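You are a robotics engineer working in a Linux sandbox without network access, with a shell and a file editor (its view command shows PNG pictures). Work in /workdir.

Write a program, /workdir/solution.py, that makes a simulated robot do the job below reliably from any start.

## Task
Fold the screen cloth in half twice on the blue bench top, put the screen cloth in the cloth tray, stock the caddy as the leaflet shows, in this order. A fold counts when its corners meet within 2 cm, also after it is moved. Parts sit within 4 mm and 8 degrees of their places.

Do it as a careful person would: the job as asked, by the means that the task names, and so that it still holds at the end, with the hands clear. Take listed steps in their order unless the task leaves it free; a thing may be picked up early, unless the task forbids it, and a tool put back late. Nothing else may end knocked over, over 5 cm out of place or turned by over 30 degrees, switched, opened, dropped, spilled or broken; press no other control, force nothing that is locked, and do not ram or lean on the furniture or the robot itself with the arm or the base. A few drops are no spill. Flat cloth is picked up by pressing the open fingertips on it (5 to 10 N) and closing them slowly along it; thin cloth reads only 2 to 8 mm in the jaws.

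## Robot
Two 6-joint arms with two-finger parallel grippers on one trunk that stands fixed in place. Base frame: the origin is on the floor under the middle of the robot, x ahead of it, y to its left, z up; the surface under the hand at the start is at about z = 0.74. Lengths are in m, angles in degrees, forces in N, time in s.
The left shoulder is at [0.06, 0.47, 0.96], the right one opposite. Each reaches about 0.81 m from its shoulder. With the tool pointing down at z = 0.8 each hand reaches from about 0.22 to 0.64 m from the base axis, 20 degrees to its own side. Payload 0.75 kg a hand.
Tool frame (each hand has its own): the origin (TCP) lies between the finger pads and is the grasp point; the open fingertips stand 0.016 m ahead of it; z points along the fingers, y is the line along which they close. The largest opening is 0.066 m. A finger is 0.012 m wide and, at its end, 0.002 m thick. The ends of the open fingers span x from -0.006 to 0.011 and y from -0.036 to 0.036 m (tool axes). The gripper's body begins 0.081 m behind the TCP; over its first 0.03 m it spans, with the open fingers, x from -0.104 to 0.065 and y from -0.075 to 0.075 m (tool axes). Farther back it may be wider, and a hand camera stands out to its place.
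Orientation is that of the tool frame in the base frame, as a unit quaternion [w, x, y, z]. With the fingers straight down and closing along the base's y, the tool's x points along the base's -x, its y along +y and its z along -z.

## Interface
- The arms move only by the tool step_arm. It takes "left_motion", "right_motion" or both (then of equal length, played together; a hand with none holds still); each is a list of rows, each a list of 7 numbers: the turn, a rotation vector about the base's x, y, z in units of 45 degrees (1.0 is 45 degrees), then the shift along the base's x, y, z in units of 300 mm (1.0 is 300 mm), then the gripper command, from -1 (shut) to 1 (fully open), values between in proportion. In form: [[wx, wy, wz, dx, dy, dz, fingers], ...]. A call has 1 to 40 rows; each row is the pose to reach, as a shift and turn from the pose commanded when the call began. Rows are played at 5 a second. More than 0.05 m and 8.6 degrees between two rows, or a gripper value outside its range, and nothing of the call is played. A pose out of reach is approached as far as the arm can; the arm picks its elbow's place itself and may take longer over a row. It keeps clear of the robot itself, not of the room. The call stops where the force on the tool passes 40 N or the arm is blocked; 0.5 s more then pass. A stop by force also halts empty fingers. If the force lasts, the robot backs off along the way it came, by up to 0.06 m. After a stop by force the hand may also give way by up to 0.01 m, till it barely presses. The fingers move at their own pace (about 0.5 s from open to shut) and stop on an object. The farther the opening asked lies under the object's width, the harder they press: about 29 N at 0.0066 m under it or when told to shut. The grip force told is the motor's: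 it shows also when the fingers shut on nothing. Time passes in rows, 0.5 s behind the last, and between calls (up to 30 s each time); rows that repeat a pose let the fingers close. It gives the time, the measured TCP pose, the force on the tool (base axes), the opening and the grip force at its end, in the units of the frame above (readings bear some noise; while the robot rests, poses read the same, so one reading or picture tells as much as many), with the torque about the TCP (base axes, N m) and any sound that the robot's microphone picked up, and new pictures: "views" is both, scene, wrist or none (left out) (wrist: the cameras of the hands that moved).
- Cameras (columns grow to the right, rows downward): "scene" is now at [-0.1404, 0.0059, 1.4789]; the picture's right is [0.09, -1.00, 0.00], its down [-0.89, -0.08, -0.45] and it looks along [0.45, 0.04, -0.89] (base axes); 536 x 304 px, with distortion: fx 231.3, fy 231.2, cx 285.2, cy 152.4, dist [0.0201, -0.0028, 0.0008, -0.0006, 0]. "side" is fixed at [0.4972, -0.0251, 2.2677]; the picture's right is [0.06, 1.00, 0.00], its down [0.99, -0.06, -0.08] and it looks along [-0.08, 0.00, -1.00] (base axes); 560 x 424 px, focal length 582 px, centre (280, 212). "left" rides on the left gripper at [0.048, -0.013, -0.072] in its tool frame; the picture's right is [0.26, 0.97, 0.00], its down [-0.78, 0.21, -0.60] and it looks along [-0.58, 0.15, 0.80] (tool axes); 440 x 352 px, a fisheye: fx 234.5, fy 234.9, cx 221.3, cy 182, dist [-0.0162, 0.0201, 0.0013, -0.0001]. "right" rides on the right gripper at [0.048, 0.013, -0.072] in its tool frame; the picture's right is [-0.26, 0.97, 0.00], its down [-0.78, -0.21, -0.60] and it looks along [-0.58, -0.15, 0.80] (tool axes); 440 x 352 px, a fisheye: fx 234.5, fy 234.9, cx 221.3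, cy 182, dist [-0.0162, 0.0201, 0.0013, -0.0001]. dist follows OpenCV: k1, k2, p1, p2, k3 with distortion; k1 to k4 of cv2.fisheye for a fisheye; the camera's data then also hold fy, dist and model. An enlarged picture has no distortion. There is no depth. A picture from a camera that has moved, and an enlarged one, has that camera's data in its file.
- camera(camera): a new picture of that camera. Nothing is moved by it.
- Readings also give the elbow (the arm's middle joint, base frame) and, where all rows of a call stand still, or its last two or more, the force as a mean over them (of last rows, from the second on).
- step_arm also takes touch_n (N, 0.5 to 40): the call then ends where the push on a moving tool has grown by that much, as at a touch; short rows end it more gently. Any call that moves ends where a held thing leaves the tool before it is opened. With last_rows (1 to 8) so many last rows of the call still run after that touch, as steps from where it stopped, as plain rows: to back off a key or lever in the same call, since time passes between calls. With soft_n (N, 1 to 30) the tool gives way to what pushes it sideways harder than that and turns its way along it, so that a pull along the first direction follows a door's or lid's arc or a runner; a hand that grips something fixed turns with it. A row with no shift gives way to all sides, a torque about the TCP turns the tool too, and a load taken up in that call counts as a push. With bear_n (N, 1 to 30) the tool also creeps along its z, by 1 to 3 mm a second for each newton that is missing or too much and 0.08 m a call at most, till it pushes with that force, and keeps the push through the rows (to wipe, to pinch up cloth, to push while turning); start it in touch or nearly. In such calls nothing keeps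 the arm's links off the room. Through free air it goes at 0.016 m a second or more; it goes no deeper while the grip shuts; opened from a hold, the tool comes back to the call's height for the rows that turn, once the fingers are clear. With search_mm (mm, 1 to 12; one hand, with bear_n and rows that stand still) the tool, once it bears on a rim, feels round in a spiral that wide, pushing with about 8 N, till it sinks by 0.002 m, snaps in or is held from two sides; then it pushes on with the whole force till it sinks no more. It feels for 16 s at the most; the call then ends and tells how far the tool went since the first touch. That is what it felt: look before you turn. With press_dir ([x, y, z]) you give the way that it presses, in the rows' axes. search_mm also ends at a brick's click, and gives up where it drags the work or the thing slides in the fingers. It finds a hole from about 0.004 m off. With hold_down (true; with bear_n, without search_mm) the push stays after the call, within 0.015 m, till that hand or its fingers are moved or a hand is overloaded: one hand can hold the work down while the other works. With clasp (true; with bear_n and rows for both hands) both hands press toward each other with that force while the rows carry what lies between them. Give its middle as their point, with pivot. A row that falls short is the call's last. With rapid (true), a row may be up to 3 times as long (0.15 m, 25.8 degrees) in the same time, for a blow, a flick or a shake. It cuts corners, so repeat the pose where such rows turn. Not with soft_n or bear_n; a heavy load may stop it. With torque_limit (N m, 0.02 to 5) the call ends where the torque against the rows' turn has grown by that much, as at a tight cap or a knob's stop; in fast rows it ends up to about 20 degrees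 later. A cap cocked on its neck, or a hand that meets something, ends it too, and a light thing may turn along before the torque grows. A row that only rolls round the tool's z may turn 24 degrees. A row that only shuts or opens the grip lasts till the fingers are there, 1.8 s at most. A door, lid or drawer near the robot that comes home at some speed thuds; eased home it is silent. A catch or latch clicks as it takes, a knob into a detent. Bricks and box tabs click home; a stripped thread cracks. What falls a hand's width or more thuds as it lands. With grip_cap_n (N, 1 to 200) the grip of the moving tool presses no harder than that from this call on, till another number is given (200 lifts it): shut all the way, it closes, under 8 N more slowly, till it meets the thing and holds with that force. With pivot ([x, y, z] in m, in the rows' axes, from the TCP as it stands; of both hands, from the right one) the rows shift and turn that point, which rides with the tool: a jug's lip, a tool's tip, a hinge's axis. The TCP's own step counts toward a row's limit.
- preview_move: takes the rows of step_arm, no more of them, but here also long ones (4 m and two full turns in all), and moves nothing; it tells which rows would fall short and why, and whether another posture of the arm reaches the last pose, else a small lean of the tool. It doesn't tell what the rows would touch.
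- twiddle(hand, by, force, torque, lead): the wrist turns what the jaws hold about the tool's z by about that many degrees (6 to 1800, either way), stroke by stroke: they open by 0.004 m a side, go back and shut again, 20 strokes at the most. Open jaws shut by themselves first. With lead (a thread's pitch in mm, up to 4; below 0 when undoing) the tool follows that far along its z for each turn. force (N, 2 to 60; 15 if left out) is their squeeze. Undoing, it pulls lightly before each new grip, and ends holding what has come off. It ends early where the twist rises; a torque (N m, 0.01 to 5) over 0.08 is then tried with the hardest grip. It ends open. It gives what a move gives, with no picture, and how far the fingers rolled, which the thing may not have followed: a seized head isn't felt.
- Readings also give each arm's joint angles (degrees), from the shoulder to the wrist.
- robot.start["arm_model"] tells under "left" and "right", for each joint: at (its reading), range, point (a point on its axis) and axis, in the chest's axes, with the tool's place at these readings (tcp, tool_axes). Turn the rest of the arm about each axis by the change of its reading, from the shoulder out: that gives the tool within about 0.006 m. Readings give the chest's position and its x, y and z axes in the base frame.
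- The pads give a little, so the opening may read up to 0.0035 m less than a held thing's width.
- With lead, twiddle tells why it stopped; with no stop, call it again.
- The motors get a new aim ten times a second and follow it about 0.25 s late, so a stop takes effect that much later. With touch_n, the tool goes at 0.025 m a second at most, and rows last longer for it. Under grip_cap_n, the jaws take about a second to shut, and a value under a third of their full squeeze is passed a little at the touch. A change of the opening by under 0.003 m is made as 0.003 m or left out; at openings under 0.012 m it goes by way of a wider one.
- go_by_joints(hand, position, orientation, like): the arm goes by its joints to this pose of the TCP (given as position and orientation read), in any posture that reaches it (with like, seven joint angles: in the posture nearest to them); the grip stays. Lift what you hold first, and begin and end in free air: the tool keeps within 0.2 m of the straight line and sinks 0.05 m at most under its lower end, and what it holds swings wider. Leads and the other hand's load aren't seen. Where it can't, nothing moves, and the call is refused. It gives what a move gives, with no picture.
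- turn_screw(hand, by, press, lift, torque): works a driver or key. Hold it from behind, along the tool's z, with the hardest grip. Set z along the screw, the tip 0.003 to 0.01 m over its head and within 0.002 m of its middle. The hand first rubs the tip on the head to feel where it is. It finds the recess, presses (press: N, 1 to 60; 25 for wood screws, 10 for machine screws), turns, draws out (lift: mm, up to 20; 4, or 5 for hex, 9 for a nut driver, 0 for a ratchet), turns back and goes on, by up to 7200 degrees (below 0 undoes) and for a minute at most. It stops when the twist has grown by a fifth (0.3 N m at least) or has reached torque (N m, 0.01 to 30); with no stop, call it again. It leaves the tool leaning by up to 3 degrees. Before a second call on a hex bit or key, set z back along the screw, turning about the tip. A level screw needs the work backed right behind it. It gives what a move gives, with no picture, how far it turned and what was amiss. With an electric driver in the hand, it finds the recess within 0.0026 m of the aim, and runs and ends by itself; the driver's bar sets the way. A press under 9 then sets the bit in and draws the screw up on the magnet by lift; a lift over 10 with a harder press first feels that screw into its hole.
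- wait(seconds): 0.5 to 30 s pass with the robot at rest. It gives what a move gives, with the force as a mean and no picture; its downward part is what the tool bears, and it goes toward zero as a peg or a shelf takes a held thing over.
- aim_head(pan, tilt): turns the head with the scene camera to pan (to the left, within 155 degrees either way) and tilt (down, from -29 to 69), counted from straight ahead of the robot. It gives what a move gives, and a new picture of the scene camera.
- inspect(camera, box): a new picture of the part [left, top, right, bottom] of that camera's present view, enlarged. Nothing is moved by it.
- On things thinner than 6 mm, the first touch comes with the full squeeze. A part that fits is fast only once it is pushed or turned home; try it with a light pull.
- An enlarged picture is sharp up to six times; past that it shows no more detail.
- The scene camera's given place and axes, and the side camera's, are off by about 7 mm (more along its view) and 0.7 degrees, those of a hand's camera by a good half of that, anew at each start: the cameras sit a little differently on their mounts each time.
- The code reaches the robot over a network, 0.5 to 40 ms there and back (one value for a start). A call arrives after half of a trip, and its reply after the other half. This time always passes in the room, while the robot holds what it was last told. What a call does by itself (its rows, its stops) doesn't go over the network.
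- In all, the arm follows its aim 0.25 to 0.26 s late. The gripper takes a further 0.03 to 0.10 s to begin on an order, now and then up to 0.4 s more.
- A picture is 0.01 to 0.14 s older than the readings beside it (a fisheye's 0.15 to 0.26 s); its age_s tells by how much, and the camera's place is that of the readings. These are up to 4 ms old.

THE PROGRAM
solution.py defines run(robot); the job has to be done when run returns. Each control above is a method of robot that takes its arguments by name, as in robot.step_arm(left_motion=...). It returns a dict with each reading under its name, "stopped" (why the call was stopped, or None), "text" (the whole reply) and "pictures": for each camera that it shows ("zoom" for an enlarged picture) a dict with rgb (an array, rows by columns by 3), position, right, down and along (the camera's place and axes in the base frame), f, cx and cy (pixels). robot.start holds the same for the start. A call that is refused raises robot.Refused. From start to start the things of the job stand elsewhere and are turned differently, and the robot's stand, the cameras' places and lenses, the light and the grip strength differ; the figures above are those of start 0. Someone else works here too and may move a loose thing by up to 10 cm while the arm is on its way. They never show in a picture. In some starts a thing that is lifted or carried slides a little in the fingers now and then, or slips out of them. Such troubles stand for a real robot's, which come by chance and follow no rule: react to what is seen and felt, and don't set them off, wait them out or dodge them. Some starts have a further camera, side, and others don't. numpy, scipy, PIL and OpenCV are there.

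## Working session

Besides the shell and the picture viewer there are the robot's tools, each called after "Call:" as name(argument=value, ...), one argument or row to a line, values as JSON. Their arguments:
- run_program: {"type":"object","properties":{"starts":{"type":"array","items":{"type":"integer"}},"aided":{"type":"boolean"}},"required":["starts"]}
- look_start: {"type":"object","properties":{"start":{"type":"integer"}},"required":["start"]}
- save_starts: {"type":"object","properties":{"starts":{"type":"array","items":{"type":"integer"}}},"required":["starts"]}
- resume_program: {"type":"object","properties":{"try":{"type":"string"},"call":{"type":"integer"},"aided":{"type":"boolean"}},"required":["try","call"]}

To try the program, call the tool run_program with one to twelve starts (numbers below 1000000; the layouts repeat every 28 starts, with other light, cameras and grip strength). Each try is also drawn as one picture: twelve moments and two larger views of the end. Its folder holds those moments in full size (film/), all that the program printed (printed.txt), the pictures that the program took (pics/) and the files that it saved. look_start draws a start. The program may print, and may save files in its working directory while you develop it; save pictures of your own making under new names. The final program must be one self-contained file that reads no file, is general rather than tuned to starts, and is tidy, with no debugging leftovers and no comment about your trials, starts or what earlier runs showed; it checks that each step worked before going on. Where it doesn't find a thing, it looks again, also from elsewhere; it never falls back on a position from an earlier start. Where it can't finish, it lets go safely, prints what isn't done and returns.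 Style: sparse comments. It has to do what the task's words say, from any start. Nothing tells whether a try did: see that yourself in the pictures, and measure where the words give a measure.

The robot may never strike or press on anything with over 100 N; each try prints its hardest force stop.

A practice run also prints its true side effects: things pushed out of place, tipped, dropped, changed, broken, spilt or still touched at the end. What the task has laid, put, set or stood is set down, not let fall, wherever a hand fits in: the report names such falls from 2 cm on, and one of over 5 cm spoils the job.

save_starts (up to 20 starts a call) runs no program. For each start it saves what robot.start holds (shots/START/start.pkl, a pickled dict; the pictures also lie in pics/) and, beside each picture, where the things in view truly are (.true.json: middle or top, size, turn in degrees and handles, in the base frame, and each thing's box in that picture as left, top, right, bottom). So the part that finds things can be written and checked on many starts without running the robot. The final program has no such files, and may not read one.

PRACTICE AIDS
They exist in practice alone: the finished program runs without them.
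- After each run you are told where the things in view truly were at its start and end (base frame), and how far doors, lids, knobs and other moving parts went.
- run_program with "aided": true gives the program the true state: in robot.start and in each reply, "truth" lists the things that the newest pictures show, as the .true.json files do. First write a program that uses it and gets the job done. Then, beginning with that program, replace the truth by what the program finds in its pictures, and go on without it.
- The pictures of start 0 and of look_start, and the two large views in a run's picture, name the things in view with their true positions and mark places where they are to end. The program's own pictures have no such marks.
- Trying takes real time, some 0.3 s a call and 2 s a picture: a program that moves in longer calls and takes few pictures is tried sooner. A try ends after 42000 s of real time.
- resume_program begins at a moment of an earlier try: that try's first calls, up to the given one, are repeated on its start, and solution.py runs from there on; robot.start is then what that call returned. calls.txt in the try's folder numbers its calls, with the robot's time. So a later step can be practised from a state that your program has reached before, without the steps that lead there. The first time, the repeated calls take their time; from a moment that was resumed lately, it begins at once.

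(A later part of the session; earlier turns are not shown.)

```bash
cd /workdir && sed -n '/^N hang/,$p' runs/291_start524/log.txt | cut -c1-220; echo; sed -n '/^N hang/,$p' runs/291_start537/log.txt | cut -c1-220; cat exp/h1.py; ls runs/291_start524/pics | tr '\n' ' '
```

```text
N hang #53 (142 -16 40) (146 -11 39) (-145 15 41) (-144 7 34)
N laid #55 [0.0024, 0.0024]
C f1 #59 (5 5 2) (4 5 2) c3,c2 (149 61) (-149 66) [-147.6   72.9] [155.8  68.7] [nan 4.7]
SAVE strip 61
N near #63 [-148.8   71.4]
N land #68 [-4.9  2.5] None 6.0 3.3
C f1 #69 (5 5 2) (3 4 14) c3,c2 (149 61) (-123 60) 11.6
N closed #72 5.0
N lifted #74 3.4
C take #76 (4 6 1) (-1 7 8) c3,c2 (149 61) (-69 60) 3.4 0.0
C far #79 (4 6 1) (-1 7 8) c3,c2 (149 61) (46 58) [155.8  68.7] [154.6  67.5]
C held #82 (4 6 2) (-29 -3 20) (-28 -10 12) max 39 top 30 c3 (149 61 1) [-33.3 -25.4]
N cling #87 0.0 0.0
C f2 #91 (4 6 1) (17 -1 9) (-14 -9 32) max 39 top 42 c3 (149 61 0) 
C tap #100 (4 6 1) (26 -2 4) (-14 3 22) max 44 top 40 c3 (149 61 0) 
C first #104 (4 6 1) (26 -2 4) (-14 3 22) max 44 top 40 c3 (149 61 0) [171.8  68.5] [-23.7 -13. ]
C tap #110 (4 6 1) (25 -2 4) (-17 7 17) max 45 top 40 c3 (149 61 0) 
C seen #114 (4 6 1) (25 -2 4) (-17 7 17) max 45 top 40 c3 (149 61 0) [172.3  68.5] [-25.5 -10. ] 14.0 16.5
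C pinched #120 (4 5 1) (-2 -3 3) (-28 -15 42) max 56 top 47 c3 (147 61 0) 3.7
C slid #122 (4 5 1) (-2 -3 3) (-28 -15 42) max 56 top 47 c3 (147 61 0) [ -3.  -13.5]
C slid #125 (4 5 1) (-5 1 3) (-30 -12 42) max 56 top 46 c3 (147 61 0) [ -3.  -13.8]
C slid #128 (4 5 1) (-4 3 3) (-31 -11 38) max 53 top 42 c3 (147 61 0) [ -3.  -14.1]
C drawn #135 (4 5 1) (16 12 6) (-23 13 28) max 45 top 30 c3 (147 61 0) [162.8  73. ] [-21.5  -5.8]
C tap #141 (4 6 2) (11 18 5) (-5 24 22) max 33 top 35 c3 (147 61 0) 
C seen #145 (4 6 2) (11 18 5) (-5 24 22) max 33 top 35 c3 (147 61 0) [168.3  81.3] [-12.5  -4. ] 14.0 2.9
SAVE packet 147
N tray #149 [1. 1.] 0.23600000000000007
N packet #151 [10.2 -3.3] [167.7 157.6] -0.3
N crease #154 -2.0
N land #158 [-9.3 -4.1] -10.3 3.8 -4.9
C land #158 (4 6 2) (11 18 5) (-5 24 22) max 33 top 35 c3 (53 54 0) 
C hold #160 (4 5 2) (10 19 5) (-10 22 22) max 33 top 36 c3 (58 57 0) [-36.8   5.5] 9.0
C down #163 (3 4 1) (33 15 1) (30 18 4) max 36 top 36 c3 (52 58 4) 3.9
N tray #168 [1. 1.] 0.23600000000000007
N packet #170 [ 8.3 -8.3] [163.6 170.5] 3.6
SAVE tray 171
C first #174 (3 4 1) (32 14 1) (30 16 4) max 35 top 22 c3 (51 59 4) [84.  77.3] [-0.3 -1. ]
C tap #180 (3 4 1) (32 14 1) (30 17 2) max 35 top 21 c3 (51 59 4) 
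C seen #184 (3 4 1) (32 14 1) (30 17 2) max 35 top 21 c3 (51 59 4) [84.8 78. ] [-1.  0.] 8.4 7.0
FAILED #186 end
R cloth max 35 xy 35 off (-5 10 4) | parts true [-124.6  142.5] z-29 t0 true [-183.7  -72.3] z-29 t0 true [-93.5 -31.9] z-29 t0 true [-202.7 -118.7] z-29 t0 true [-154.9 -147.3] z-29 t0 true [-154.1 -143.2] z-29 t0 true 

N hang #74 (149 -4 48) (153 6 47) (-144 15 48) (-145 5 41)
N laid #76 [0.0025, 0.0025]
C f1 #80 (6 4 2) (5 5 0) c3,c2 (153 51) (-145 64) [-143.7   69. ] [160.5  56.5] [ nan 15.8]
SAVE strip 82
N near #84 [-143.8   67.5]
N land #90 [-4.5  2. ] None 3.6 3.4
C f1 #91 (6 4 2) (-4 5 15) c3,c2 (153 51) (-117 62) 12.5
N closed #94 11.5
STOP call 95 stopped in row 2 (left hand): the held thing left the tool; the commanded pose is now the measured one
N firm #95 5.0
N lifted #97 2.7
C take #99 (6 4 2) (1 -10 27) c3,c2 (153 51) (-59 58) 2.7 0.0
C far #102 (6 4 2) (-0 -10 26) c3,c2 (153 51) (59 48) [160.5  56.5] [160.3  55. ]
C held #105 (6 4 2) (-30 -21 37) (-29 -11 10) max 56 top 39 c3 (153 51 1) [-35.9 -26.9]
N cling #110 0.0 0.0
C f2 #114 (6 4 2) (17 -14 6) (1 -10 21) max 24 top 22 c3 (153 51 0) 
C tap #121 (6 4 2) (17 -13 6) (6 -9 18) max 22 top 20 c3 (153 51 0) 
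C first #125 (6 4 2) (17 -13 6) (6 -9 18) max 22 top 20 c3 (153 51 0) [167.3  59.5] [ -7.5 -18.3]
C tap #133 (6 4 2) (18 -13 3) (11 -15 5) max 22 top 21 c3 (152 51 0) 
C seen #137 (6 4 2) (18 -13 3) (11 -15 5) max 22 top 21 c3 (152 51 0) [167.3  59.3] [ -7.5 -15.5] 7.0 10.8
SAVE packet 139
N tray #141 [ 0. -1.] 0.28800000000000014
N packet #143 [-5.  -2.4] [153.9 154.8] -4.1
N crease #146 10.4
N land #151 [-9.4 -5.9] -10.1 1.9 -5.0
C land #151 (6 4 2) (18 -13 3) (11 -15 5) max 22 top 21 c3 (59 66 0) 
C hold #153 (6 4 2) (17 -12 3) (12 -10 5) max 20 top 26 c3 (59 68 0) [-50.3   5.4] 9.0
C down #156 (3 2 2) (11 -17 7) (6 -15 8) max 21 top 42 c3 (65 49 4) 4.0
N tray #161 [ 0. -1.] 0.28800000000000014
N packet #163 [-13.4  -9.9] [160.3 159.1] -14.2
SAVE tray 164
C first #167 (3 2 2) (11 -16 7) (4 -15 8) max 21 top 29 c3 (65 49 4) [76.5 57.8] [ -5.  -18.5]
C tap #174 (3 2 2) (11 -17 6) (4 -15 7) max 21 top 29 c3 (65 49 4) 
C seen #178 (3 2 2) (11 -17 6) (4 -15 7) max 21 top 29 c3 (65 49 4) [76.5 57. ] [ -4.5 -17.5] 4.2 12.6
FAILED #180 end
R cloth max 21 xy 21 off (-10 25 4) | parts true [-251.5  155.6] z-29 t0 true [-235.5    5.4] z-29 t0 true [-148.5  140.2] z-29 t0 true [-231.6  -30.1] z-29 t0 true [-188.   95.] z-29 t0 true [-76.1   9.8] z-29 t0 true [
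RIG=[None]; KEEP={}; NK=[0]
def keep(tag,v,**k):
    cv2.imwrite('s_%s.png'%tag,v.rgb[...,::-1].astype(np.uint8)); d=dict(v.__dict__); d['rgb']=v.rgb.astype(np.uint8); d['likeness']={}
    pickle.dump(dict(view=d,truth=dict(RIG[0].robot.T),**k),open('k_%s.pkl'%tag,'wb'))
_w=Rig.wrist; _z=Rig.zoom
def _wr(self,h,box=None):
    v=_w(self,h,box); keep('%03d%s'%(self.robot.n,h[0]),v); return v
def _zo(self,p):
    v=_z(self,p); keep('%03dz'%self.robot.n,v); return v
Rig.wrist=_wr; Rig.zoom=_zo
mm=lambda a:' '.join('(%s)'%' '.join('%.0f'%(1000*v) for v in r) for r in a)
SC=[None]
def world(rig):
    """truth -> calibrated frame, by the spread cloth"""
    v,T=SC[0]; C=corners_in(rig,v); C=np.array([C[norm(C-t).argmin()] for t in T]); ang,sh=rigid_fit(T,C)
    return lambda xy: spun(np.array(xy)[...,:2],ang)+sh
_sc=see_cloth
def see_cloth(rig):
    v=_sc(rig)
    if rig.robot.T['screen cloth']['lies_open']>0.95 or SC[0] is None: SC[0]=v,tc(rig)[:,:2]
    return v
def fmt(a): return ' '.join('%.1f'%x if isinstance(x,float) else str(np.round(x,1)) if isinstance(x,np.ndarray) else str(x) for x in a)
def true_off(rig,p):
    t=rig.robot.T[p.name]; C=rig.robot.T['cleaning caddy']; return 'true %s z%.0f t%d'%(((t['centre'][:2]-spun(p.hole,C['yaw'])-C['centre'][:2])*1000).round(1),(t['foot_top_z'][0]-CADDY_TOP)*1000,t['tilt'])
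def note(tag,*a):
    rig=RIG[0]; T=rig.robot.T; n='#%d'%rig.robot.n
    if tag=='tray': t=a[0].tray; log('N tray',n,t and ((t.origin-world(rig)(T['cloth tray inside']['top']))*1000).round(),a[0].edge)
    elif tag=='parts':
        to=world(rig); log('N parts',n,'caddy %.2f'%a[1],((a[0].caddy[:2]-to(T['cleaning caddy']['centre']))*1000).round(),' '.join('%.2f/%.0f'%(e,1000*norm(xy[:2]-to(T[p.name]['centre']))) for p,(xy,e) in a[2].items()))
    elif tag=='cloth':
        f=a[0]; rig.zoom(around(f.xy(0.0),0.2)); t=T['screen cloth']; Q=tc(rig)[[3,0,1,2]]; L=np.c_[f.local(world(rig)(Q)),Q[:,2]-0.741]
        ex=[(np.array([np.nan if y is None else y for y in x])*1000) if isinstance(x,(list,np.ndarray)) else x for x in a[2:]]
        if a[1] in('f1','take','far'): txt=mm([L[1]-L[0],L[2]-L[3]])+' c3,c2 '+mm(L[[0,3],:2])
        else: txt=mm(L[1:]-L[0])+' max %.0f top %.0f c3 '%(1000*norm(Q[:,None]-Q).max(),t['top_z']*1000-740)+mm(L[:1])
        log('C',a[1],n,txt,fmt(ex))
    elif tag=='hang':
        f=a[0]; rig.zoom(around(f.xy(0.0),0.2)); Q=tc(rig)[[3,0,1,2]]; log('N hang',n,mm(np.c_[f.local(world(rig)(Q)),Q[:,2]-0.741]))
    elif tag=='save': save(*a)
    elif tag=='look': rig.wrist(a[0])
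    elif tag=='FAILED': log('FAILED',n,*a)
    elif a and isinstance(a[0],Part): log('P',tag,n,fmt([('%.2f'%x if isinstance(x,float) else x) for x in a[1:]]),true_off(rig,a[0]) if tag in('over','left','trouble','slid','held') else '')
    else: log('N',tag,n,fmt(a))
_run=run
BN=[None]; _bi=Bench.__init__
def _binit(self,rig): _bi(self,rig); BN[0]=self
Bench.__init__=_binit
_ri=Rig.__init__
def _init(self,robot): _ri(self,robot); RIG[0]=self
Rig.__init__=_init
def run(robot):
    _run(Spy(robot)); rig=RIG[0]; rig.aim_head(0,50); rig.zoom(area((0.2,-0.6),(0.7,0.6))); T=rig.robot.T; Q=tc(rig); tr=T['cloth tray inside']['top']
    log('R cloth max %.0f xy %.0f off %s'%(1000*norm(Q[:,None]-Q).max(),1000*norm((Q[:,None]-Q)[...,:2]).max(),mm([np.array(T['screen cloth']['centre'])-tr])),'| parts',*['ok' if norm(T[p.name]['centre'][:2]-spun(p.hole,T['cleaning caddy']['yaw'])-T['cleaning caddy']['centre'][:2])<0.004 and T[p.name]['tilt']<8 and abs(T[p.name]['foot_top_z'][0]-0.745)<0.003 else true_off(rig,p) for p in PARTS])
def plain(o):
    if isinstance(o,Part): return ('Part',o.name)
    if isinstance(o,(View,Frame,Arm)): return (type(o).__name__,{k:({} if k=='likeness' else v) for k,v in o.__dict__.items()})
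    return ('raw',o)
def unplain(o):
    if o[0]=='Part': return [p for p in PARTS if p.name==o[1]][0]
    if o[0]=='raw': return o[1]
    x=globals()[o[0]].__new__(globals()[o[0]]); x.__dict__.update(o[1]); return x
def save(tag,b,*more):
    rig=RIG[0]; b=b or BN[0]; rig.grip({'left':rig.arms['left'].order}); log('SAVE',tag,rig.robot.n)
    pickle.dump(dict(x=rig.calibration.x,arms={h:plain(a) for h,a in rig.arms.items()},whole=plain(rig.whole),head=rig.head,reading={k:v for k,v in rig.reading.items() if k!='pictures'},T=rig.robot.T,sc=(plain(SC[0][0]),SC[0][1]),
      parts={p.name:f for p,f in b.parts.items()},seated=[p.name for p in b.seated],caddy=b.caddy,tray=plain(b.tray),edge=b.edge,more=[plain(m) for m in more]),open('state_%s.pkl'%tag,'wb'))
def restore(robot,tag):
    import glob
    d=pickle.load(open(sorted(glob.glob('/workdir/runs/%s_start%d/state_%s.pkl'%(globals().get('FROM','*'),START,tag)))[0],'rb')); rig=RIG[0]=Rig.__new__(Rig); rig.robot=Spy(robot); rig.robot.T=d['T']
    rig.arms={h:unplain(a) for h,a in d['arms'].items()}; rig.calibration=Calibration(rig.arms); rig.calibration.x=d['x']; rig.calibration.solve(0); rig.whole=unplain(d['whole']); rig.head=d['head']; rig.reading=d['reading']; SC[0]=unplain(d['sc'][0]),d['sc'][1]
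    b=Bench(rig); P={p.name:p for p in PARTS}; b.parts={P[n]:f for n,f in d['parts'].items()}; b.seated=[P[n] for n in d['seated']]; b.caddy=d['caddy']; b.tray=unplain(d['tray']); b.edge=d['edge']
    return rig,b,*[unplain(m) for m in d['more']]
000_left.json 000_left.png 000_right.json 000_right.png 000_scene.json 000_scene.png 000_side.json 000_side.png 002_scene.json 002_scene.png 003_scene.json 003_scene.png 004_zoom.json 004_zoom.png 006_right.json 006_right.png 009_right.json 009_right.png 011_right.json 011_right.png 014_right.json 014_right.png 016_zoom.json 016_zoom.png 017_scene.json 017_scene.png 018_zoom.json 018_zoom.png 020_left.json 020_left.png 023_left.json 023_left.png 025_left.json 025_left.png 028_left.json 028_left.png 030_zoom.json 030_zoom.png 031_zoom.json 031_zoom.png 034_zoom.json 034_zoom.png 036_right.json 036_right.png 039_scene.json 039_scene.png 040_zoom.json 040_zoom.png 043_zoom.json 043_zoom.png 044_left.json 044_left.png 045_right.json 045_right.png 047_zoom.json 047_zoom.png 065_zoom.json 065_zoom.png 072_zoom.json 072_zoom.png 073_zoom.json 073_zoom.png 076_left.json 076_left.png 082_left.json 082_left.png 084_zoom.json 084_zoom.png 092_left.json 092_left.png 093_zoom.json 093_zoom.png 095_left.json 095_left.png 096_zoom.json 096_zoom.png 100_zoom.json 100_zoom.png 104_right.json 104_right.png 111_zoom.json 111_zoom.png 121_zoom.json 121_zoom.png 123_left.json 123_left.png 124_zoom.json 124_zoom.png 125_zoom.json 125_zoom.png 132_zoom.json 132_zoom.png 134_left.json 134_left.png 135_zoom.json 135_zoom.png 136_zoom.json 136_zoom.png 143_zoom.json 143_zoom.png 144_left.json 144_left.png 145_zoom.json 145_zoom.png 147_left.json 147_left.png 148_zoom.json 148_zoom.png 151_left.json 151_left.png 152_zoom.json 152_zoom.png 158_left.json 158_left.png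 159_zoom.json 159_zoom.png 160_zoom.json 160_zoom.png 166_zoom.json 166_zoom.png 168_left.json 168_left.png 169_zoom.json 169_zoom.png 170_zoom.json 170_zoom.png 174_zoom.json 174_zoom.png 175_scene.json 175_scene.png 176_zoom.json 176_zoom.png 179_left.json 179_left.png 183_left.json 183_left.png 184_zoom.json 184_zoom.png 187_zoom.json 187_zoom.png 191_zoom.json 191_zoom.png 195_zoom.json 195_zoom.png 196_scene.json 196_scene.png 197_zoom.json 197_zoom.png 200_left.json 200_left.png 201_zoom.json 201_zoom.png 202_zoom.json 202_zoom.png 208_zoom.json 208_zoom.png 211_left.json 211_left.png 212_zoom.json 212_zoom.png 213_zoom.json 213_zoom.png 218_zoom.json 218_zoom.png 
```

```bash
cd /workdir && cat tools/mont.py; ls runs/291_start524/s_*.png | tr '\n' ' '
```

```text
import sys,cv2,numpy as np
def mont(ims,cols,scale=1.0,labels=None):
    ims=[cv2.resize(i,None,fx=scale,fy=scale,interpolation=cv2.INTER_CUBIC if scale>1 else cv2.INTER_AREA) for i in ims]
    h=max(i.shape[0] for i in ims); w=max(i.shape[1] for i in ims)
    rows=(len(ims)+cols-1)//cols
    M=np.zeros((rows*h,cols*w,3),np.uint8)
    for k,i in enumerate(ims):
        r,c=divmod(k,cols); M[r*h:r*h+i.shape[0],c*w:c*w+i.shape[1]]=i
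        if labels: cv2.putText(M,str(labels[k]),(c*w+3,r*h+14),0,0.5,(0,0,255),1)
    return M
if __name__=='__main__':
    out,cols,scale=sys.argv[1],int(sys.argv[2]),float(sys.argv[3]); fs=sys.argv[4:]
    cv2.imwrite(out,mont([cv2.imread(f) for f in fs],cols,scale,[ '/'.join(f.split('/')[-3::2]) for f in fs]))
runs/291_start524/s_004z.png runs/291_start524/s_006r.png runs/291_start524/s_008r.png runs/291_start524/s_010r.png runs/291_start524/s_012r.png runs/291_start524/s_014z.png runs/291_start524/s_016z.png runs/291_start524/s_018l.png runs/291_start524/s_020l.png runs/291_start524/s_022l.png runs/291_start524/s_024l.png runs/291_start524/s_026z.png runs/291_start524/s_027z.png runs/291_start524/s_029z.png runs/291_start524/s_031r.png runs/291_start524/s_034z.png runs/291_start524/s_036z.png runs/291_start524/s_037l.png runs/291_start524/s_038r.png runs/291_start524/s_040z.png runs/291_start524/s_054z.png runs/291_start524/s_059z.png runs/291_start524/s_060z.png runs/291_start524/s_063l.png runs/291_start524/s_068l.png runs/291_start524/s_070z.png runs/291_start524/s_076l.png runs/291_start524/s_077z.png runs/291_start524/s_079l.png runs/291_start524/s_080z.png runs/291_start524/s_083z.png runs/291_start524/s_087r.png runs/291_start524/s_092z.png runs/291_start524/s_101z.png runs/291_start524/s_103l.png runs/291_start524/s_104l.png runs/291_start524/s_105z.png runs/291_start524/s_111z.png runs/291_start524/s_113l.png runs/291_start524/s_114l.png runs/291_start524/s_115z.png runs/291_start524/s_121z.png runs/291_start524/s_122l.png runs/291_start524/s_123z.png runs/291_start524/s_125l.png runs/291_start524/s_126z.png runs/291_start524/s_128l.png runs/291_start524/s_129z.png runs/291_start524/s_134l.png runs/291_start524/s_135l.png runs/291_start524/s_136z.png runs/291_start524/s_142z.png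 runs/291_start524/s_144l.png runs/291_start524/s_145l.png runs/291_start524/s_146z.png runs/291_start524/s_149z.png runs/291_start524/s_151z.png runs/291_start524/s_154l.png runs/291_start524/s_158l.png runs/291_start524/s_159z.png runs/291_start524/s_161z.png runs/291_start524/s_164z.png runs/291_start524/s_168z.png runs/291_start524/s_170z.png runs/291_start524/s_173l.png runs/291_start524/s_174l.png runs/291_start524/s_175z.png runs/291_start524/s_181z.png runs/291_start524/s_183l.png runs/291_start524/s_184l.png runs/291_start524/s_185z.png runs/291_start524/s_190z.png 
```

```bash
cd /workdir && D=runs/291_start524; python3 tools/mont.py v/a1.png 4 0.75 $D/s_076l.png $D/s_079l.png $D/s_083z.png $D/s_087r.png $D/s_092z.png $D/s_103l.png $D/s_104l.png $D/s_114l.png $D/s_134l.png $D/s_145l.png $D/s_183l.png $D/s_184l.png
```

```text
(no output)
```

View /workdir/v/a1.png

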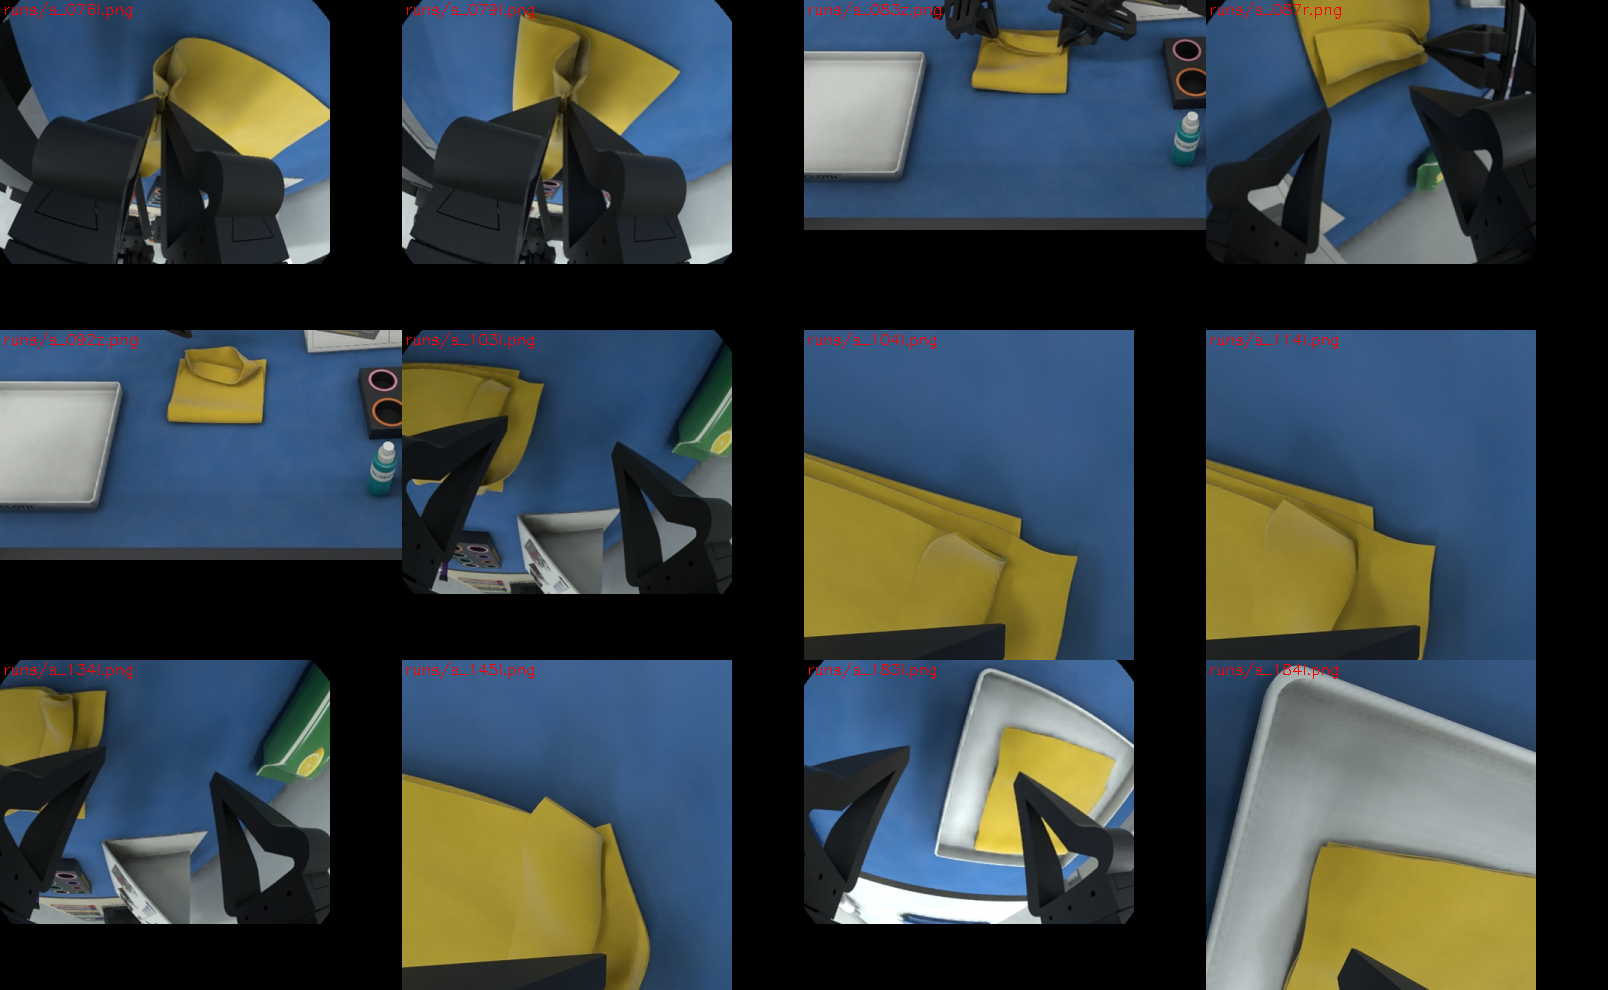

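```bash
cd /workdir; cat tools/opt.py; for r in 278 279 291; do for d in runs/${r}_*; do echo ${d##*/} $(grep -E "^N laid" $d/log.txt | sed 's/N laid #[0-9]* //') $(grep -E "^N lifted" $d/log.txt | tail -1 | awk '{print "l"$4}') H $(grep -E "^C held" $d/log.txt | sed 's/C held #[0-9]* //; s/max.*top/top/; s/c3.*)//') F $(grep -E "^C f2" $d/log.txt | sed 's/C f2 #[0-9]* ([^)]*)//; s/max.*top/top/; s/c3.*//'); done; done
```

```text
import sys,glob,re,numpy as np
P=lambda l:np.array([[float(x) for x in m.split()] for m in re.findall(r'\(([-\d ]+)\)',l)[:3]]+[[0,0,0]])
data=[]
for r,dv in (('238',0),('241',0),('278',3),('279',0)):
    for d in sorted(glob.glob(f'runs/{r}_*')):
        L=open(d+'/log.txt').read().splitlines()
        idx=[i for i,l in enumerate(L) if l.startswith('C down')]
        if not idx: continue
        b=[l for l in L[:idx[-1]] if l.startswith('C seen')]; s=[l for l in L[idx[-1]:] if l.startswith('C seen')]
        if not s or not b or d.endswith('471'): continue
        B,T=P(b[-1]),P(s[0]); B[1:3,1]+=dv; T[1:3,1]+=dv
        data.append((r,B,T))
mx=lambda c:np.linalg.norm(c[:,None]-c[None],axis=-1).max()
for name,sel in (('old',('238','241')),('new',('278','279'))):
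    D=[x for x in data if x[0] in sel]
    print(name,len(D)); print('B',np.median([x[1] for x in D],0)[:3].tolist(),'T',np.median([x[2] for x in D],0)[:3].tolist())
    for du in (-4,-2,0,2,4):
        row=[]
        for dv in (-4,-3,-2,-1,0,1,2):
            sh=np.array([[0,0,0],[du,dv,0],[du,dv,0],[0,0,0]])
            f=lambda k:sum(1/(1+np.exp(-(mx(x[k]+sh)-20)/0.9)) for x in D)
            row.append('%4.1f/%4.1f'%(f(1),f(2)))
        print(du,*row,sep='\t')
278_start430 [0.0024, 0.0024] l5.4 H (3 8 1) (-30 -4 16) (-30 -11 10) top 29 [-33.4 -24.3] F (3 0 20) (-3 -8 19) top 29
278_start463 [0.0024, 0.0024] l3.6 H (1 10 -1) (-31 1 21) (-30 -1 10) top 33 [-33. -22.4] F (10 7 15) (1 3 18) top 22
278_start474 [0.0024, 0.0024] l4.6 H (4 5 1) (-28 -2 13) (-28 -9 9) top 35 [-31.9 -22.8] F (2 -2 22) (-6 -8 23) top 24
278_start477 [0.0024, 0.0022] l4.3 H (3 8 1) (-30 -2 13) (-30 -7 9) top 30 [-31.7 -22.3] F (3 1 19) (-10 -8 21) top 28
278_start480 [0.0025, 0.0023] l4.7 H (-0 10 3) (-33 0 15) (-33 -2 10) top 31 [-32.6 -24.7] F (-2 3 21) (-9 -2 24) top 25
278_start484 [0.0023, 0.0023] l4.2 H (1 11 -1) (-29 3 14) (-29 -5 9) top 31 [-30.5 -24.5] F (2 1 21) (-2 -6 22) top 33
278_start498 [0.0024, 0.0024] l3.0 H (2 8 1) (-34 -9 43) (-35 -4 12) top 45 [-36.1 -23.5] F (8 -0 3) (-6 -3 21) top 22
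278_start504 [0.0023, 0.0023] l5.1 H (5 4 2) (-28 -1 14) (-28 -6 9) top 29 [-32. -23.7] F (8 -4 17) (1 -10 22) top 25
278_start506 [0.0023, 0.0023] l2.5 H (2 11 0) (-34 3 11) (-33 -4 12) top 28 [-35.8 -23.7] F (13 2 14) (-13 -5 22) top 31
278_start511 [0.0025, 0.0025] l4.3 H (2 8 1) (-30 4 16) (-30 -1 9) top 31 [-32.3 -20.4] F (2 1 20) (-3 -3 21) top 22
278_start513 [0.0025, 0.0022] l2.5 H (4 6 2) (-30 -5 29) (-31 -8 19) top 32 [-36.3 -24.5] F (15 2 0) (11 -5 10) top 19
278_start519 [0.0023, 0.0023] l7.1 H (3 6 1) (-30 0 22) (-29 -3 9) top 37 [-32.4 -19.4] F (10 2 14) (-2 -3 20) top 29
279_start521 [0.0024, 0.0024] l4.2 H (-2 9 5) (-34 -1 18) (-33 -2 12) top 36 [-32.7 -21.4] F (2 4 18) (-11 2 20) top 22
279_start522 [0.0023, 0.0023] l4.6 H (3 5 1) (-31 -2 16) (-30 -2 10) top 33 [-33.1 -20. ] F (6 0 17) (4 -4 18) top 20
279_start523 [0.0024, 0.0024] l3.1 H (5 6 1) (-29 -20 32) (-29 -5 11) top 33 [-35.4 -19.4] F (13 -6 12) (-7 -4 21) top 23
279_start524 [0.0024, 0.0024] l5.6 H (5 3 2) (-27 2 15) (-27 -3 9) top 33 [-32.6 -19.3] F (13 6 10) (-0 2 20) top 22
279_start525 [0.0023, 0.0021] l4.6 H (-4 12 3) (-36 9 17) (-35 6 10) top 31 [-32.4 -17.4] F (-1 10 18) (-12 5 21) top 23
279_start526 [0.0024, 0.0024] l4.1 H (-3 14 3) (-35 9 14) (-34 10 15) top 32 [-32.3 -20.9] F (15 1 14) (10 -1 12) top 31
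279_start527 [0.0024, 0.0024] l3.8 H (4 8 1) (-29 -1 17) (-29 -6 10) top 32 [-33. -21.3] F (-7 9 22) (-25 5 11) top 33
279_start528 [0.0023, 0.0023] l5.0 H (1 5 1) (-32 -1 16) (-32 -1 10) top 29 [-33.3 -21.3] F (0 0 19) (-5 -2 21) top 22
279_start530 [0.0022, 0.0022] l4.1 H (-14 17 -1) (-33 -1 19) (-34 6 13) top 35 [-32.7 -22.3] F (5 6 15) (-5 2 21) top 28
279_start531 [0.0024, 0.0024] l7.7 H (3 6 1) (-31 -1 25) (-29 -1 8) top 33 [-31.7 -21.4] F (7 0 15) (-4 1 20) top 21
279_start532 [0.0023, 0.0023] l3.0 H (7 6 2) (-30 -4 44) (-30 -7 13) top 45 [-35.5 -22.7] F (13 4 3) (-2 -0 16) top 21
279_start533 [0.0024, 0.0024] l4.2 H (0 5 1) (-33 -1 18) (-32 -4 10) top 29 [-33.2 -18.6] F (2 2 17) (-7 -1 19) top 21
291_start480 [0.0023, 0.0023] l5.0 H (4 6 2) (-30 4 15) (-28 0 9) top 28 [-31.3 -22.5] F (5 3 18) (-1 -0 21) top 22
291_start506 [0.0023, 0.0023] l2.3 H (-1 9 1) (-35 -12 29) (-35 -6 20) top 31 [-35.9 -19.2] F (-2 2 6) (-9 4 10) top 21
291_start511 [0.0025, 0.0025] l4.3 H (1 7 2) (-31 3 16) (-31 -3 11) top 29 [-32.8 -20.2] F (2 1 21) (-6 -5 23) top 24
291_start513 [0.0025, 0.0025] l2.8 H (5 4 2) (-30 -12 28) (-30 -7 8) top 32 [-35.6 -22.8] F (8 -1 2) (5 -3 17) top 26
291_start519 [0.0023, 0.0023] l4.6 H (4 5 1) (-27 2 14) (-27 -1 9) top 30 [-31.4 -21.8] F (3 0 22) (-2 -2 23) top 24
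291_start523 [0.0024, 0.0024] l4.8 H (3 7 1) (-30 5 15) (-30 -2 10) top 28 [-32.8 -18.1] F (2 3 20) (-1 -3 21) top 26
291_start524 [0.0024, 0.0024] l3.4 H (4 6 2) (-29 -3 20) (-28 -10 12) top 30 [-33.3 -25.4] F (17 -1 9) (-14 -9 32) top 42
291_start525 [0.0023, 0.0023] l7.6 H (2 5 1) (-34 0 25) (-33 -2 10) top 29 [-33.1 -20.7] F (4 2 15) (-8 -1 21) top 22
291_start528 [0.0023, 0.0023] l4.9 H (3 9 1) (-29 6 15) (-29 -3 10) top 27 [-32.5 -21.5] F (3 3 18) (-1 -4 19) top 31
291_start530 [0.0022, 0.0026] l4.1 H (4 4 2) (-27 -1 16) (-27 -5 9) top 36 [-32.1 -21.7] F (5 -0 21) (-6 -2 23) top 24
291_start537 [0.0025, 0.0025] l2.7 H (6 4 2) (-30 -21 37) (-29 -11 10) top 39 [-35.9 -26.9] F (17 -14 6) (1 -10 21) top 22
291_start539 [0.0023, 0.0023] l5.6 H (3 11 1) (-32 7 21) (-30 4 8) top 32 [-32.8 -20.7] F (5 8 20) (-2 4 21) top 23
```

```bash
cd /workdir && sed -n 1,200p src/b_rig.py; grep -n "def go" -A22 src/*.py
```

```text
class Arm:
    JOINTS = [0, 1, 3, 4, 5, 6]
    REACH = 0.592
    SAG = np.radians([0, -3.0, -1.27, -2.0, -0.95, 0])
    STICK = np.radians([[0.18, 0.33, 0.21, 0.16, 0.23, 0.21], [0, 1.82, 0.84, 0, 0, 0]])

    def __init__(self, start, hand):
        model, chest = start["arm_model"][hand], np.array(start["chest position"])
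        self.home = np.radians(model["at"])[self.JOINTS]
        self.range = np.radians(model["range"])[self.JOINTS] + [0.025, -0.025]
        self.points = np.array(model["point"])[self.JOINTS] + chest
        self.dirs = unit(np.array(model["axis"])[self.JOINTS])
        self.tcp = np.array(model["tcp"]) + chest
        self.tool = Rotation.from_matrix(np.array(model["tool_axes"]).T).as_matrix()
        self.shoulder = self.points[1].copy()
        self.hand_length = norm(self.tcp - self.points[4])
        self.aim, self.doubt = None, 0.0
        self.order = float(np.clip(start[hand + "_finger_gap"], 0, FULL_GAP))

    def chain(self, q):
        R, t, points, dirs = np.eye(3), np.zeros(3), [], []
        for point, axis, angle in zip(self.points, self.dirs, q - self.home):
            points.append(R @ point + t)
            dirs.append(R @ axis)
            Q = turn(dirs[-1] * angle)
            R, t = Q @ R, Q @ (t - points[-1]) + points[-1]
        return R @ self.tcp + t, R @ self.tool, np.array(points), np.array(dirs)

    def forward(self, q):
        return self.chain(q)[:2]

    def inverse(self, p, R, q, reach=REACH + 0.012):
        wrist = p - R[:, 2] * self.hand_length - self.points[1]
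        p = p - unit(wrist) * max(0.0, norm(wrist) - reach)
        for _ in range(40):
            here, now, points, dirs = self.chain(q)
            miss = np.r_[p - here, turn_of(R @ now.T)]
            if np.abs(miss).max() < 2e-5:
                break
            J = np.c_[np.cross(dirs, here - points), dirs].T
            step = np.linalg.solve(J.T @ J + 1e-6 * np.eye(6), J.T @ miss)
            q = q + step / max(1.0, np.abs(step).max() / 0.3)
        return q

    def band(self, q):
        """A joint rests while its aim leads it by its sag, give or take its friction; both grow with the lever."""
        tcp, _, points, dirs = self.chain(q)
        lever = (np.cross(UP, np.array([tcp, points[4], points[4], tcp, tcp, tcp]) - points) * dirs).sum(1)
        return self.SAG * lever, self.STICK[0] + self.STICK[1] * np.abs(lever)

    def aimed(self, q):
        return self.inverse(*self.aim, q)

    def guess_aim(self, q, sagged):
        self.aim, self.doubt = self.forward(q + sagged * self.band(q)[0]), 4.0

    def learn_aim(self, q, expected):
        """Corrects the reckoned aim by how far the joints are from where they should have come to rest."""
        limit = np.radians(0.4 + self.doubt)
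        gain = self.doubt / (self.doubt + 1)
        self.aim = self.forward(self.aimed(q) + gain * np.clip(q - expected, -limit, limit))
        self.doubt = gain + 0.03

    def stretch(self, pose):
        return norm(pose[:3] - axes(pose)[:, 2] * self.hand_length - self.shoulder)

    def outward(self, xy):
        return bearing(np.asarray(xy)[..., :2] - self.shoulder[:2])

    def unwound(self, pose):
        """The same pose, its heading counted the way that the wrist can roll to it."""
        pose = np.array(pose, float)
        out = self.outward(pose)
        pose[3] = out + wrap(pose[3] - out)
        return pose


class Calibration:
    """Errors of the scene camera, the joints and the hand cameras, fitted to all that was seen."""
    SPAN = {"scene": slice(0, 6), "left": slice(6, 21), "right": slice(21, 36)}
    HAND_SPREAD = np.r_[[0.005] * 3, np.radians([0.4] * 3 + [1.5, 1, 1, 3, 3, 2]), [0.008] * 3]
    SPREAD = np.r_[[0.009] * 3, np.radians([0.7] * 3), HAND_SPREAD, HAND_SPREAD]

    def __init__(self, arms):
        self.arms, self.x, self.terms = arms, np.zeros(36), []

    def joint_error(self, hand, x=None):
        x = (self.x if x is None else x)[self.SPAN[hand]]
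        arm = self.arms[hand]
        return x[6:12], x[12:] + arm.tcp - arm.forward(arm.home + x[6:12])[0]

    def carried(self, hand, q, p, R, x=None):
        """Where something truly is that the readings at joints q put at p, R."""
        offset, shift = self.joint_error(hand, x)
        (a, A), (b, B) = self.arms[hand].forward(q), self.arms[hand].forward(q + offset)
        return B @ A.T @ (p - a) + b + shift, B @ A.T @ R

    def mounted(self, view, x):
        (p, R), error = view.given, x[self.SPAN[view.owner]]
        return p + R @ error[:3], R @ turn(error[3:6])

    def camera(self, view, x):
        p, R = self.mounted(view, x)
        return (p, R) if view.owner == "scene" else self.carried(view.owner, view.q, p, R, x)

    def place(self, view):
        view.p, view.R = self.camera(view, self.x)
        if view.owner != "scene":
            view.tool = self.carried(view.owner, view.q, *view.read_tool)
        return view

    def add_tips(self, view, tips, pixels):
        p, R = view.read_tool
        points, rays = p + tips @ R.T, view.rays(pixels)

        def miss(x):
            c, C = self.mounted(view, x)
            return np.cross(unit((points - c) @ C), rays)[:, :2].ravel() / 0.004
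        self.terms.append(((view.owner,), miss))

    def add_shared(self, view, pixels, scene, scene_pixels, z, spread, across=None):
        """Points on a level that both views show; with across, only that direction is known."""
        rays, scene_rays = view.rays(pixels), scene.rays(scene_pixels)

        def miss(x):
            d = meet_level(*self.camera(view, x), rays, z) - meet_level(*self.camera(scene, x), scene_rays, z)
            return (d.ravel() if across is None else (d * across).sum(1)) / spread
        self.terms.append(((view.owner, "scene"), miss))

    def solve(self, rounds=4):
        for _ in range(rounds):
            H, g = np.eye(36), self.x / self.SPREAD
            for owners, miss in self.terms:
                r = miss(self.x)
                J = np.zeros((len(r), 36))
                for i in np.concatenate([np.arange(36)[self.SPAN[o]] for o in owners]):
                    x = self.x.copy()
                    x[i] += 1e-3 * self.SPREAD[i]
                    J[:, i] = (miss(x) - r) / 1e-3
                w = 1 / (1 + (r / 1.5) ** 2)
                H, g = H + J.T @ (J * w[:, None]), g + J.T @ (r * w)
            self.x = self.x - np.linalg.solve(H, g) * self.SPREAD
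        for hand, arm in self.arms.items():
            arm.shoulder = arm.points[1] + self.joint_error(hand)[1]


class Rig:
    """The robot in calibrated poses, with the sag and friction of its joints made up for."""

    def __init__(self, robot):
        self.robot, self.reading = robot, dict(robot.start)
        self.arms = {hand: Arm(robot.start, hand) for hand in HANDS}
        self.calibration = Calibration(self.arms)
        self.whole, self.head = View(robot.start["pictures"]["scene"], "scene"), None
        for hand, arm in self.arms.items():
            arm.guess_aim(self.joints(hand), 0.8)

    def take(self, reply):
        self.reading.update(reply)
        return reply

    def read_tool(self, hand):
        w, x, y, z = self.reading[hand + "_orientation"]
        return np.array(self.reading[hand + "_position"]), Rotation.from_quat([x, y, z, w]).as_matrix()

    def joints(self, hand):
        rough = np.radians(self.reading[hand + "_joint angles"])[Arm.JOINTS]
        return self.arms[hand].inverse(*self.read_tool(hand), rough)

    def pose(self, hand):
        true = self.calibration.carried(hand, self.joints(hand), *self.read_tool(hand))
        return self.arms[hand].unwound(pose_of(*true))

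    def gap(self, hand):
        return self.reading[hand + "_finger_gap"]

    def aim_head(self, pan, tilt):
        if self.head != (pan, tilt):
            self.head = pan, tilt
            self.whole = View(self.take(self.robot.aim_head(pan=pan, tilt=tilt))["pictures"]["scene"], "scene")

    def scene(self):
        self.whole = View(self.robot.camera(camera="scene")["pictures"]["scene"], "scene")
        return self.calibration.place(self.whole)

    def zoom(self, points):
        """An enlarged scene picture that holds these points."""
        pixels = self.calibration.place(self.whole).pixel(np.reshape(points, (-1, 3)))
        size = self.whole.size
        half = size / 2 * np.clip(((np.ptp(pixels, axis=0) + 6) / size).max(), 1 / 6, 1)
        middle = np.clip((pixels.min(0) + pixels.max(0)) / 2, half, size - half)
        box = [int(v) for v in np.r_[middle - half, middle + half]]
        return self.calibration.place(View(self.robot.inspect(camera="scene", box=box)["pictures"]["zoom"], "scene"))

    def wrist(self, hand, box=None):
        if box is None:
            view = View(self.robot.camera(camera=hand)["pictures"][hand], hand)
        else:
            view = View(self.robot.inspect(camera=hand, box=[int(v) for v in box])["pictures"]["zoom"], hand)
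        view.q, view.read_tool, view.gap = self.joints(hand), self.read_tool(hand), self.gap(hand)
src/d_bench.py:37:def go(rig, paths, gaps=None, **options):
src/d_bench.py-38-    if not rig.move(paths, gaps, **options):
src/d_bench.py-39-        raise Failed("an arm was held up on its way")
src/d_bench.py-40-
src/d_bench.py-41-
src/d_bench.py-42-def park(rig, *hands):
src/d_bench.py-43-    paths = {}
src/d_bench.py-44-    for hand in hands:
src/d_bench.py-45-        pose = rig.pose(hand)
src/d_bench.py-46-        paths[hand] = [raised(pose, max(0, BENCH + 0.21 - pose[2])), PARK[hand]]
src/d_bench.py-47-    go(rig, paths, pace=0.04)
src/d_bench.py-48-
src/d_bench.py-49-
src/d_bench.py-50-def find_tray(view, step=0.002):
src/d_bench.py-51-    pale = sum(likeness(view, shade) for shade in ("white", "grey")) + yellow(view.rgb)
src/d_bench.py-52-    plan, _ = plan_view(pale.astype(np.float32), view, *LEFT_SIDE, TRAY_TOP - 0.008, step)
src/d_bench.py-53-    for outline in cv2.findContours(grown(grown(plan > 0.3, 2), -2).astype(np.uint8), cv2.RETR_EXTERNAL, cv2.CHAIN_APPROX_SIMPLE)[0]:
src/d_bench.py-54-        middle, sides, angle = cv2.minAreaRect(outline)
src/d_bench.py-55-        if (np.abs(np.array(sides) * step - TRAY_SIDE - 0.012) < 0.022).all() and cv2.contourArea(outline) > 0.88 * np.prod(sides):
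src/d_bench.py-56-            return Frame(LEFT_SIDE[0] + np.array(middle[::-1]) * step, (45 - angle) % 90 - 45)
src/d_bench.py-57-    return None
src/d_bench.py-58-
src/d_bench.py-59-
```

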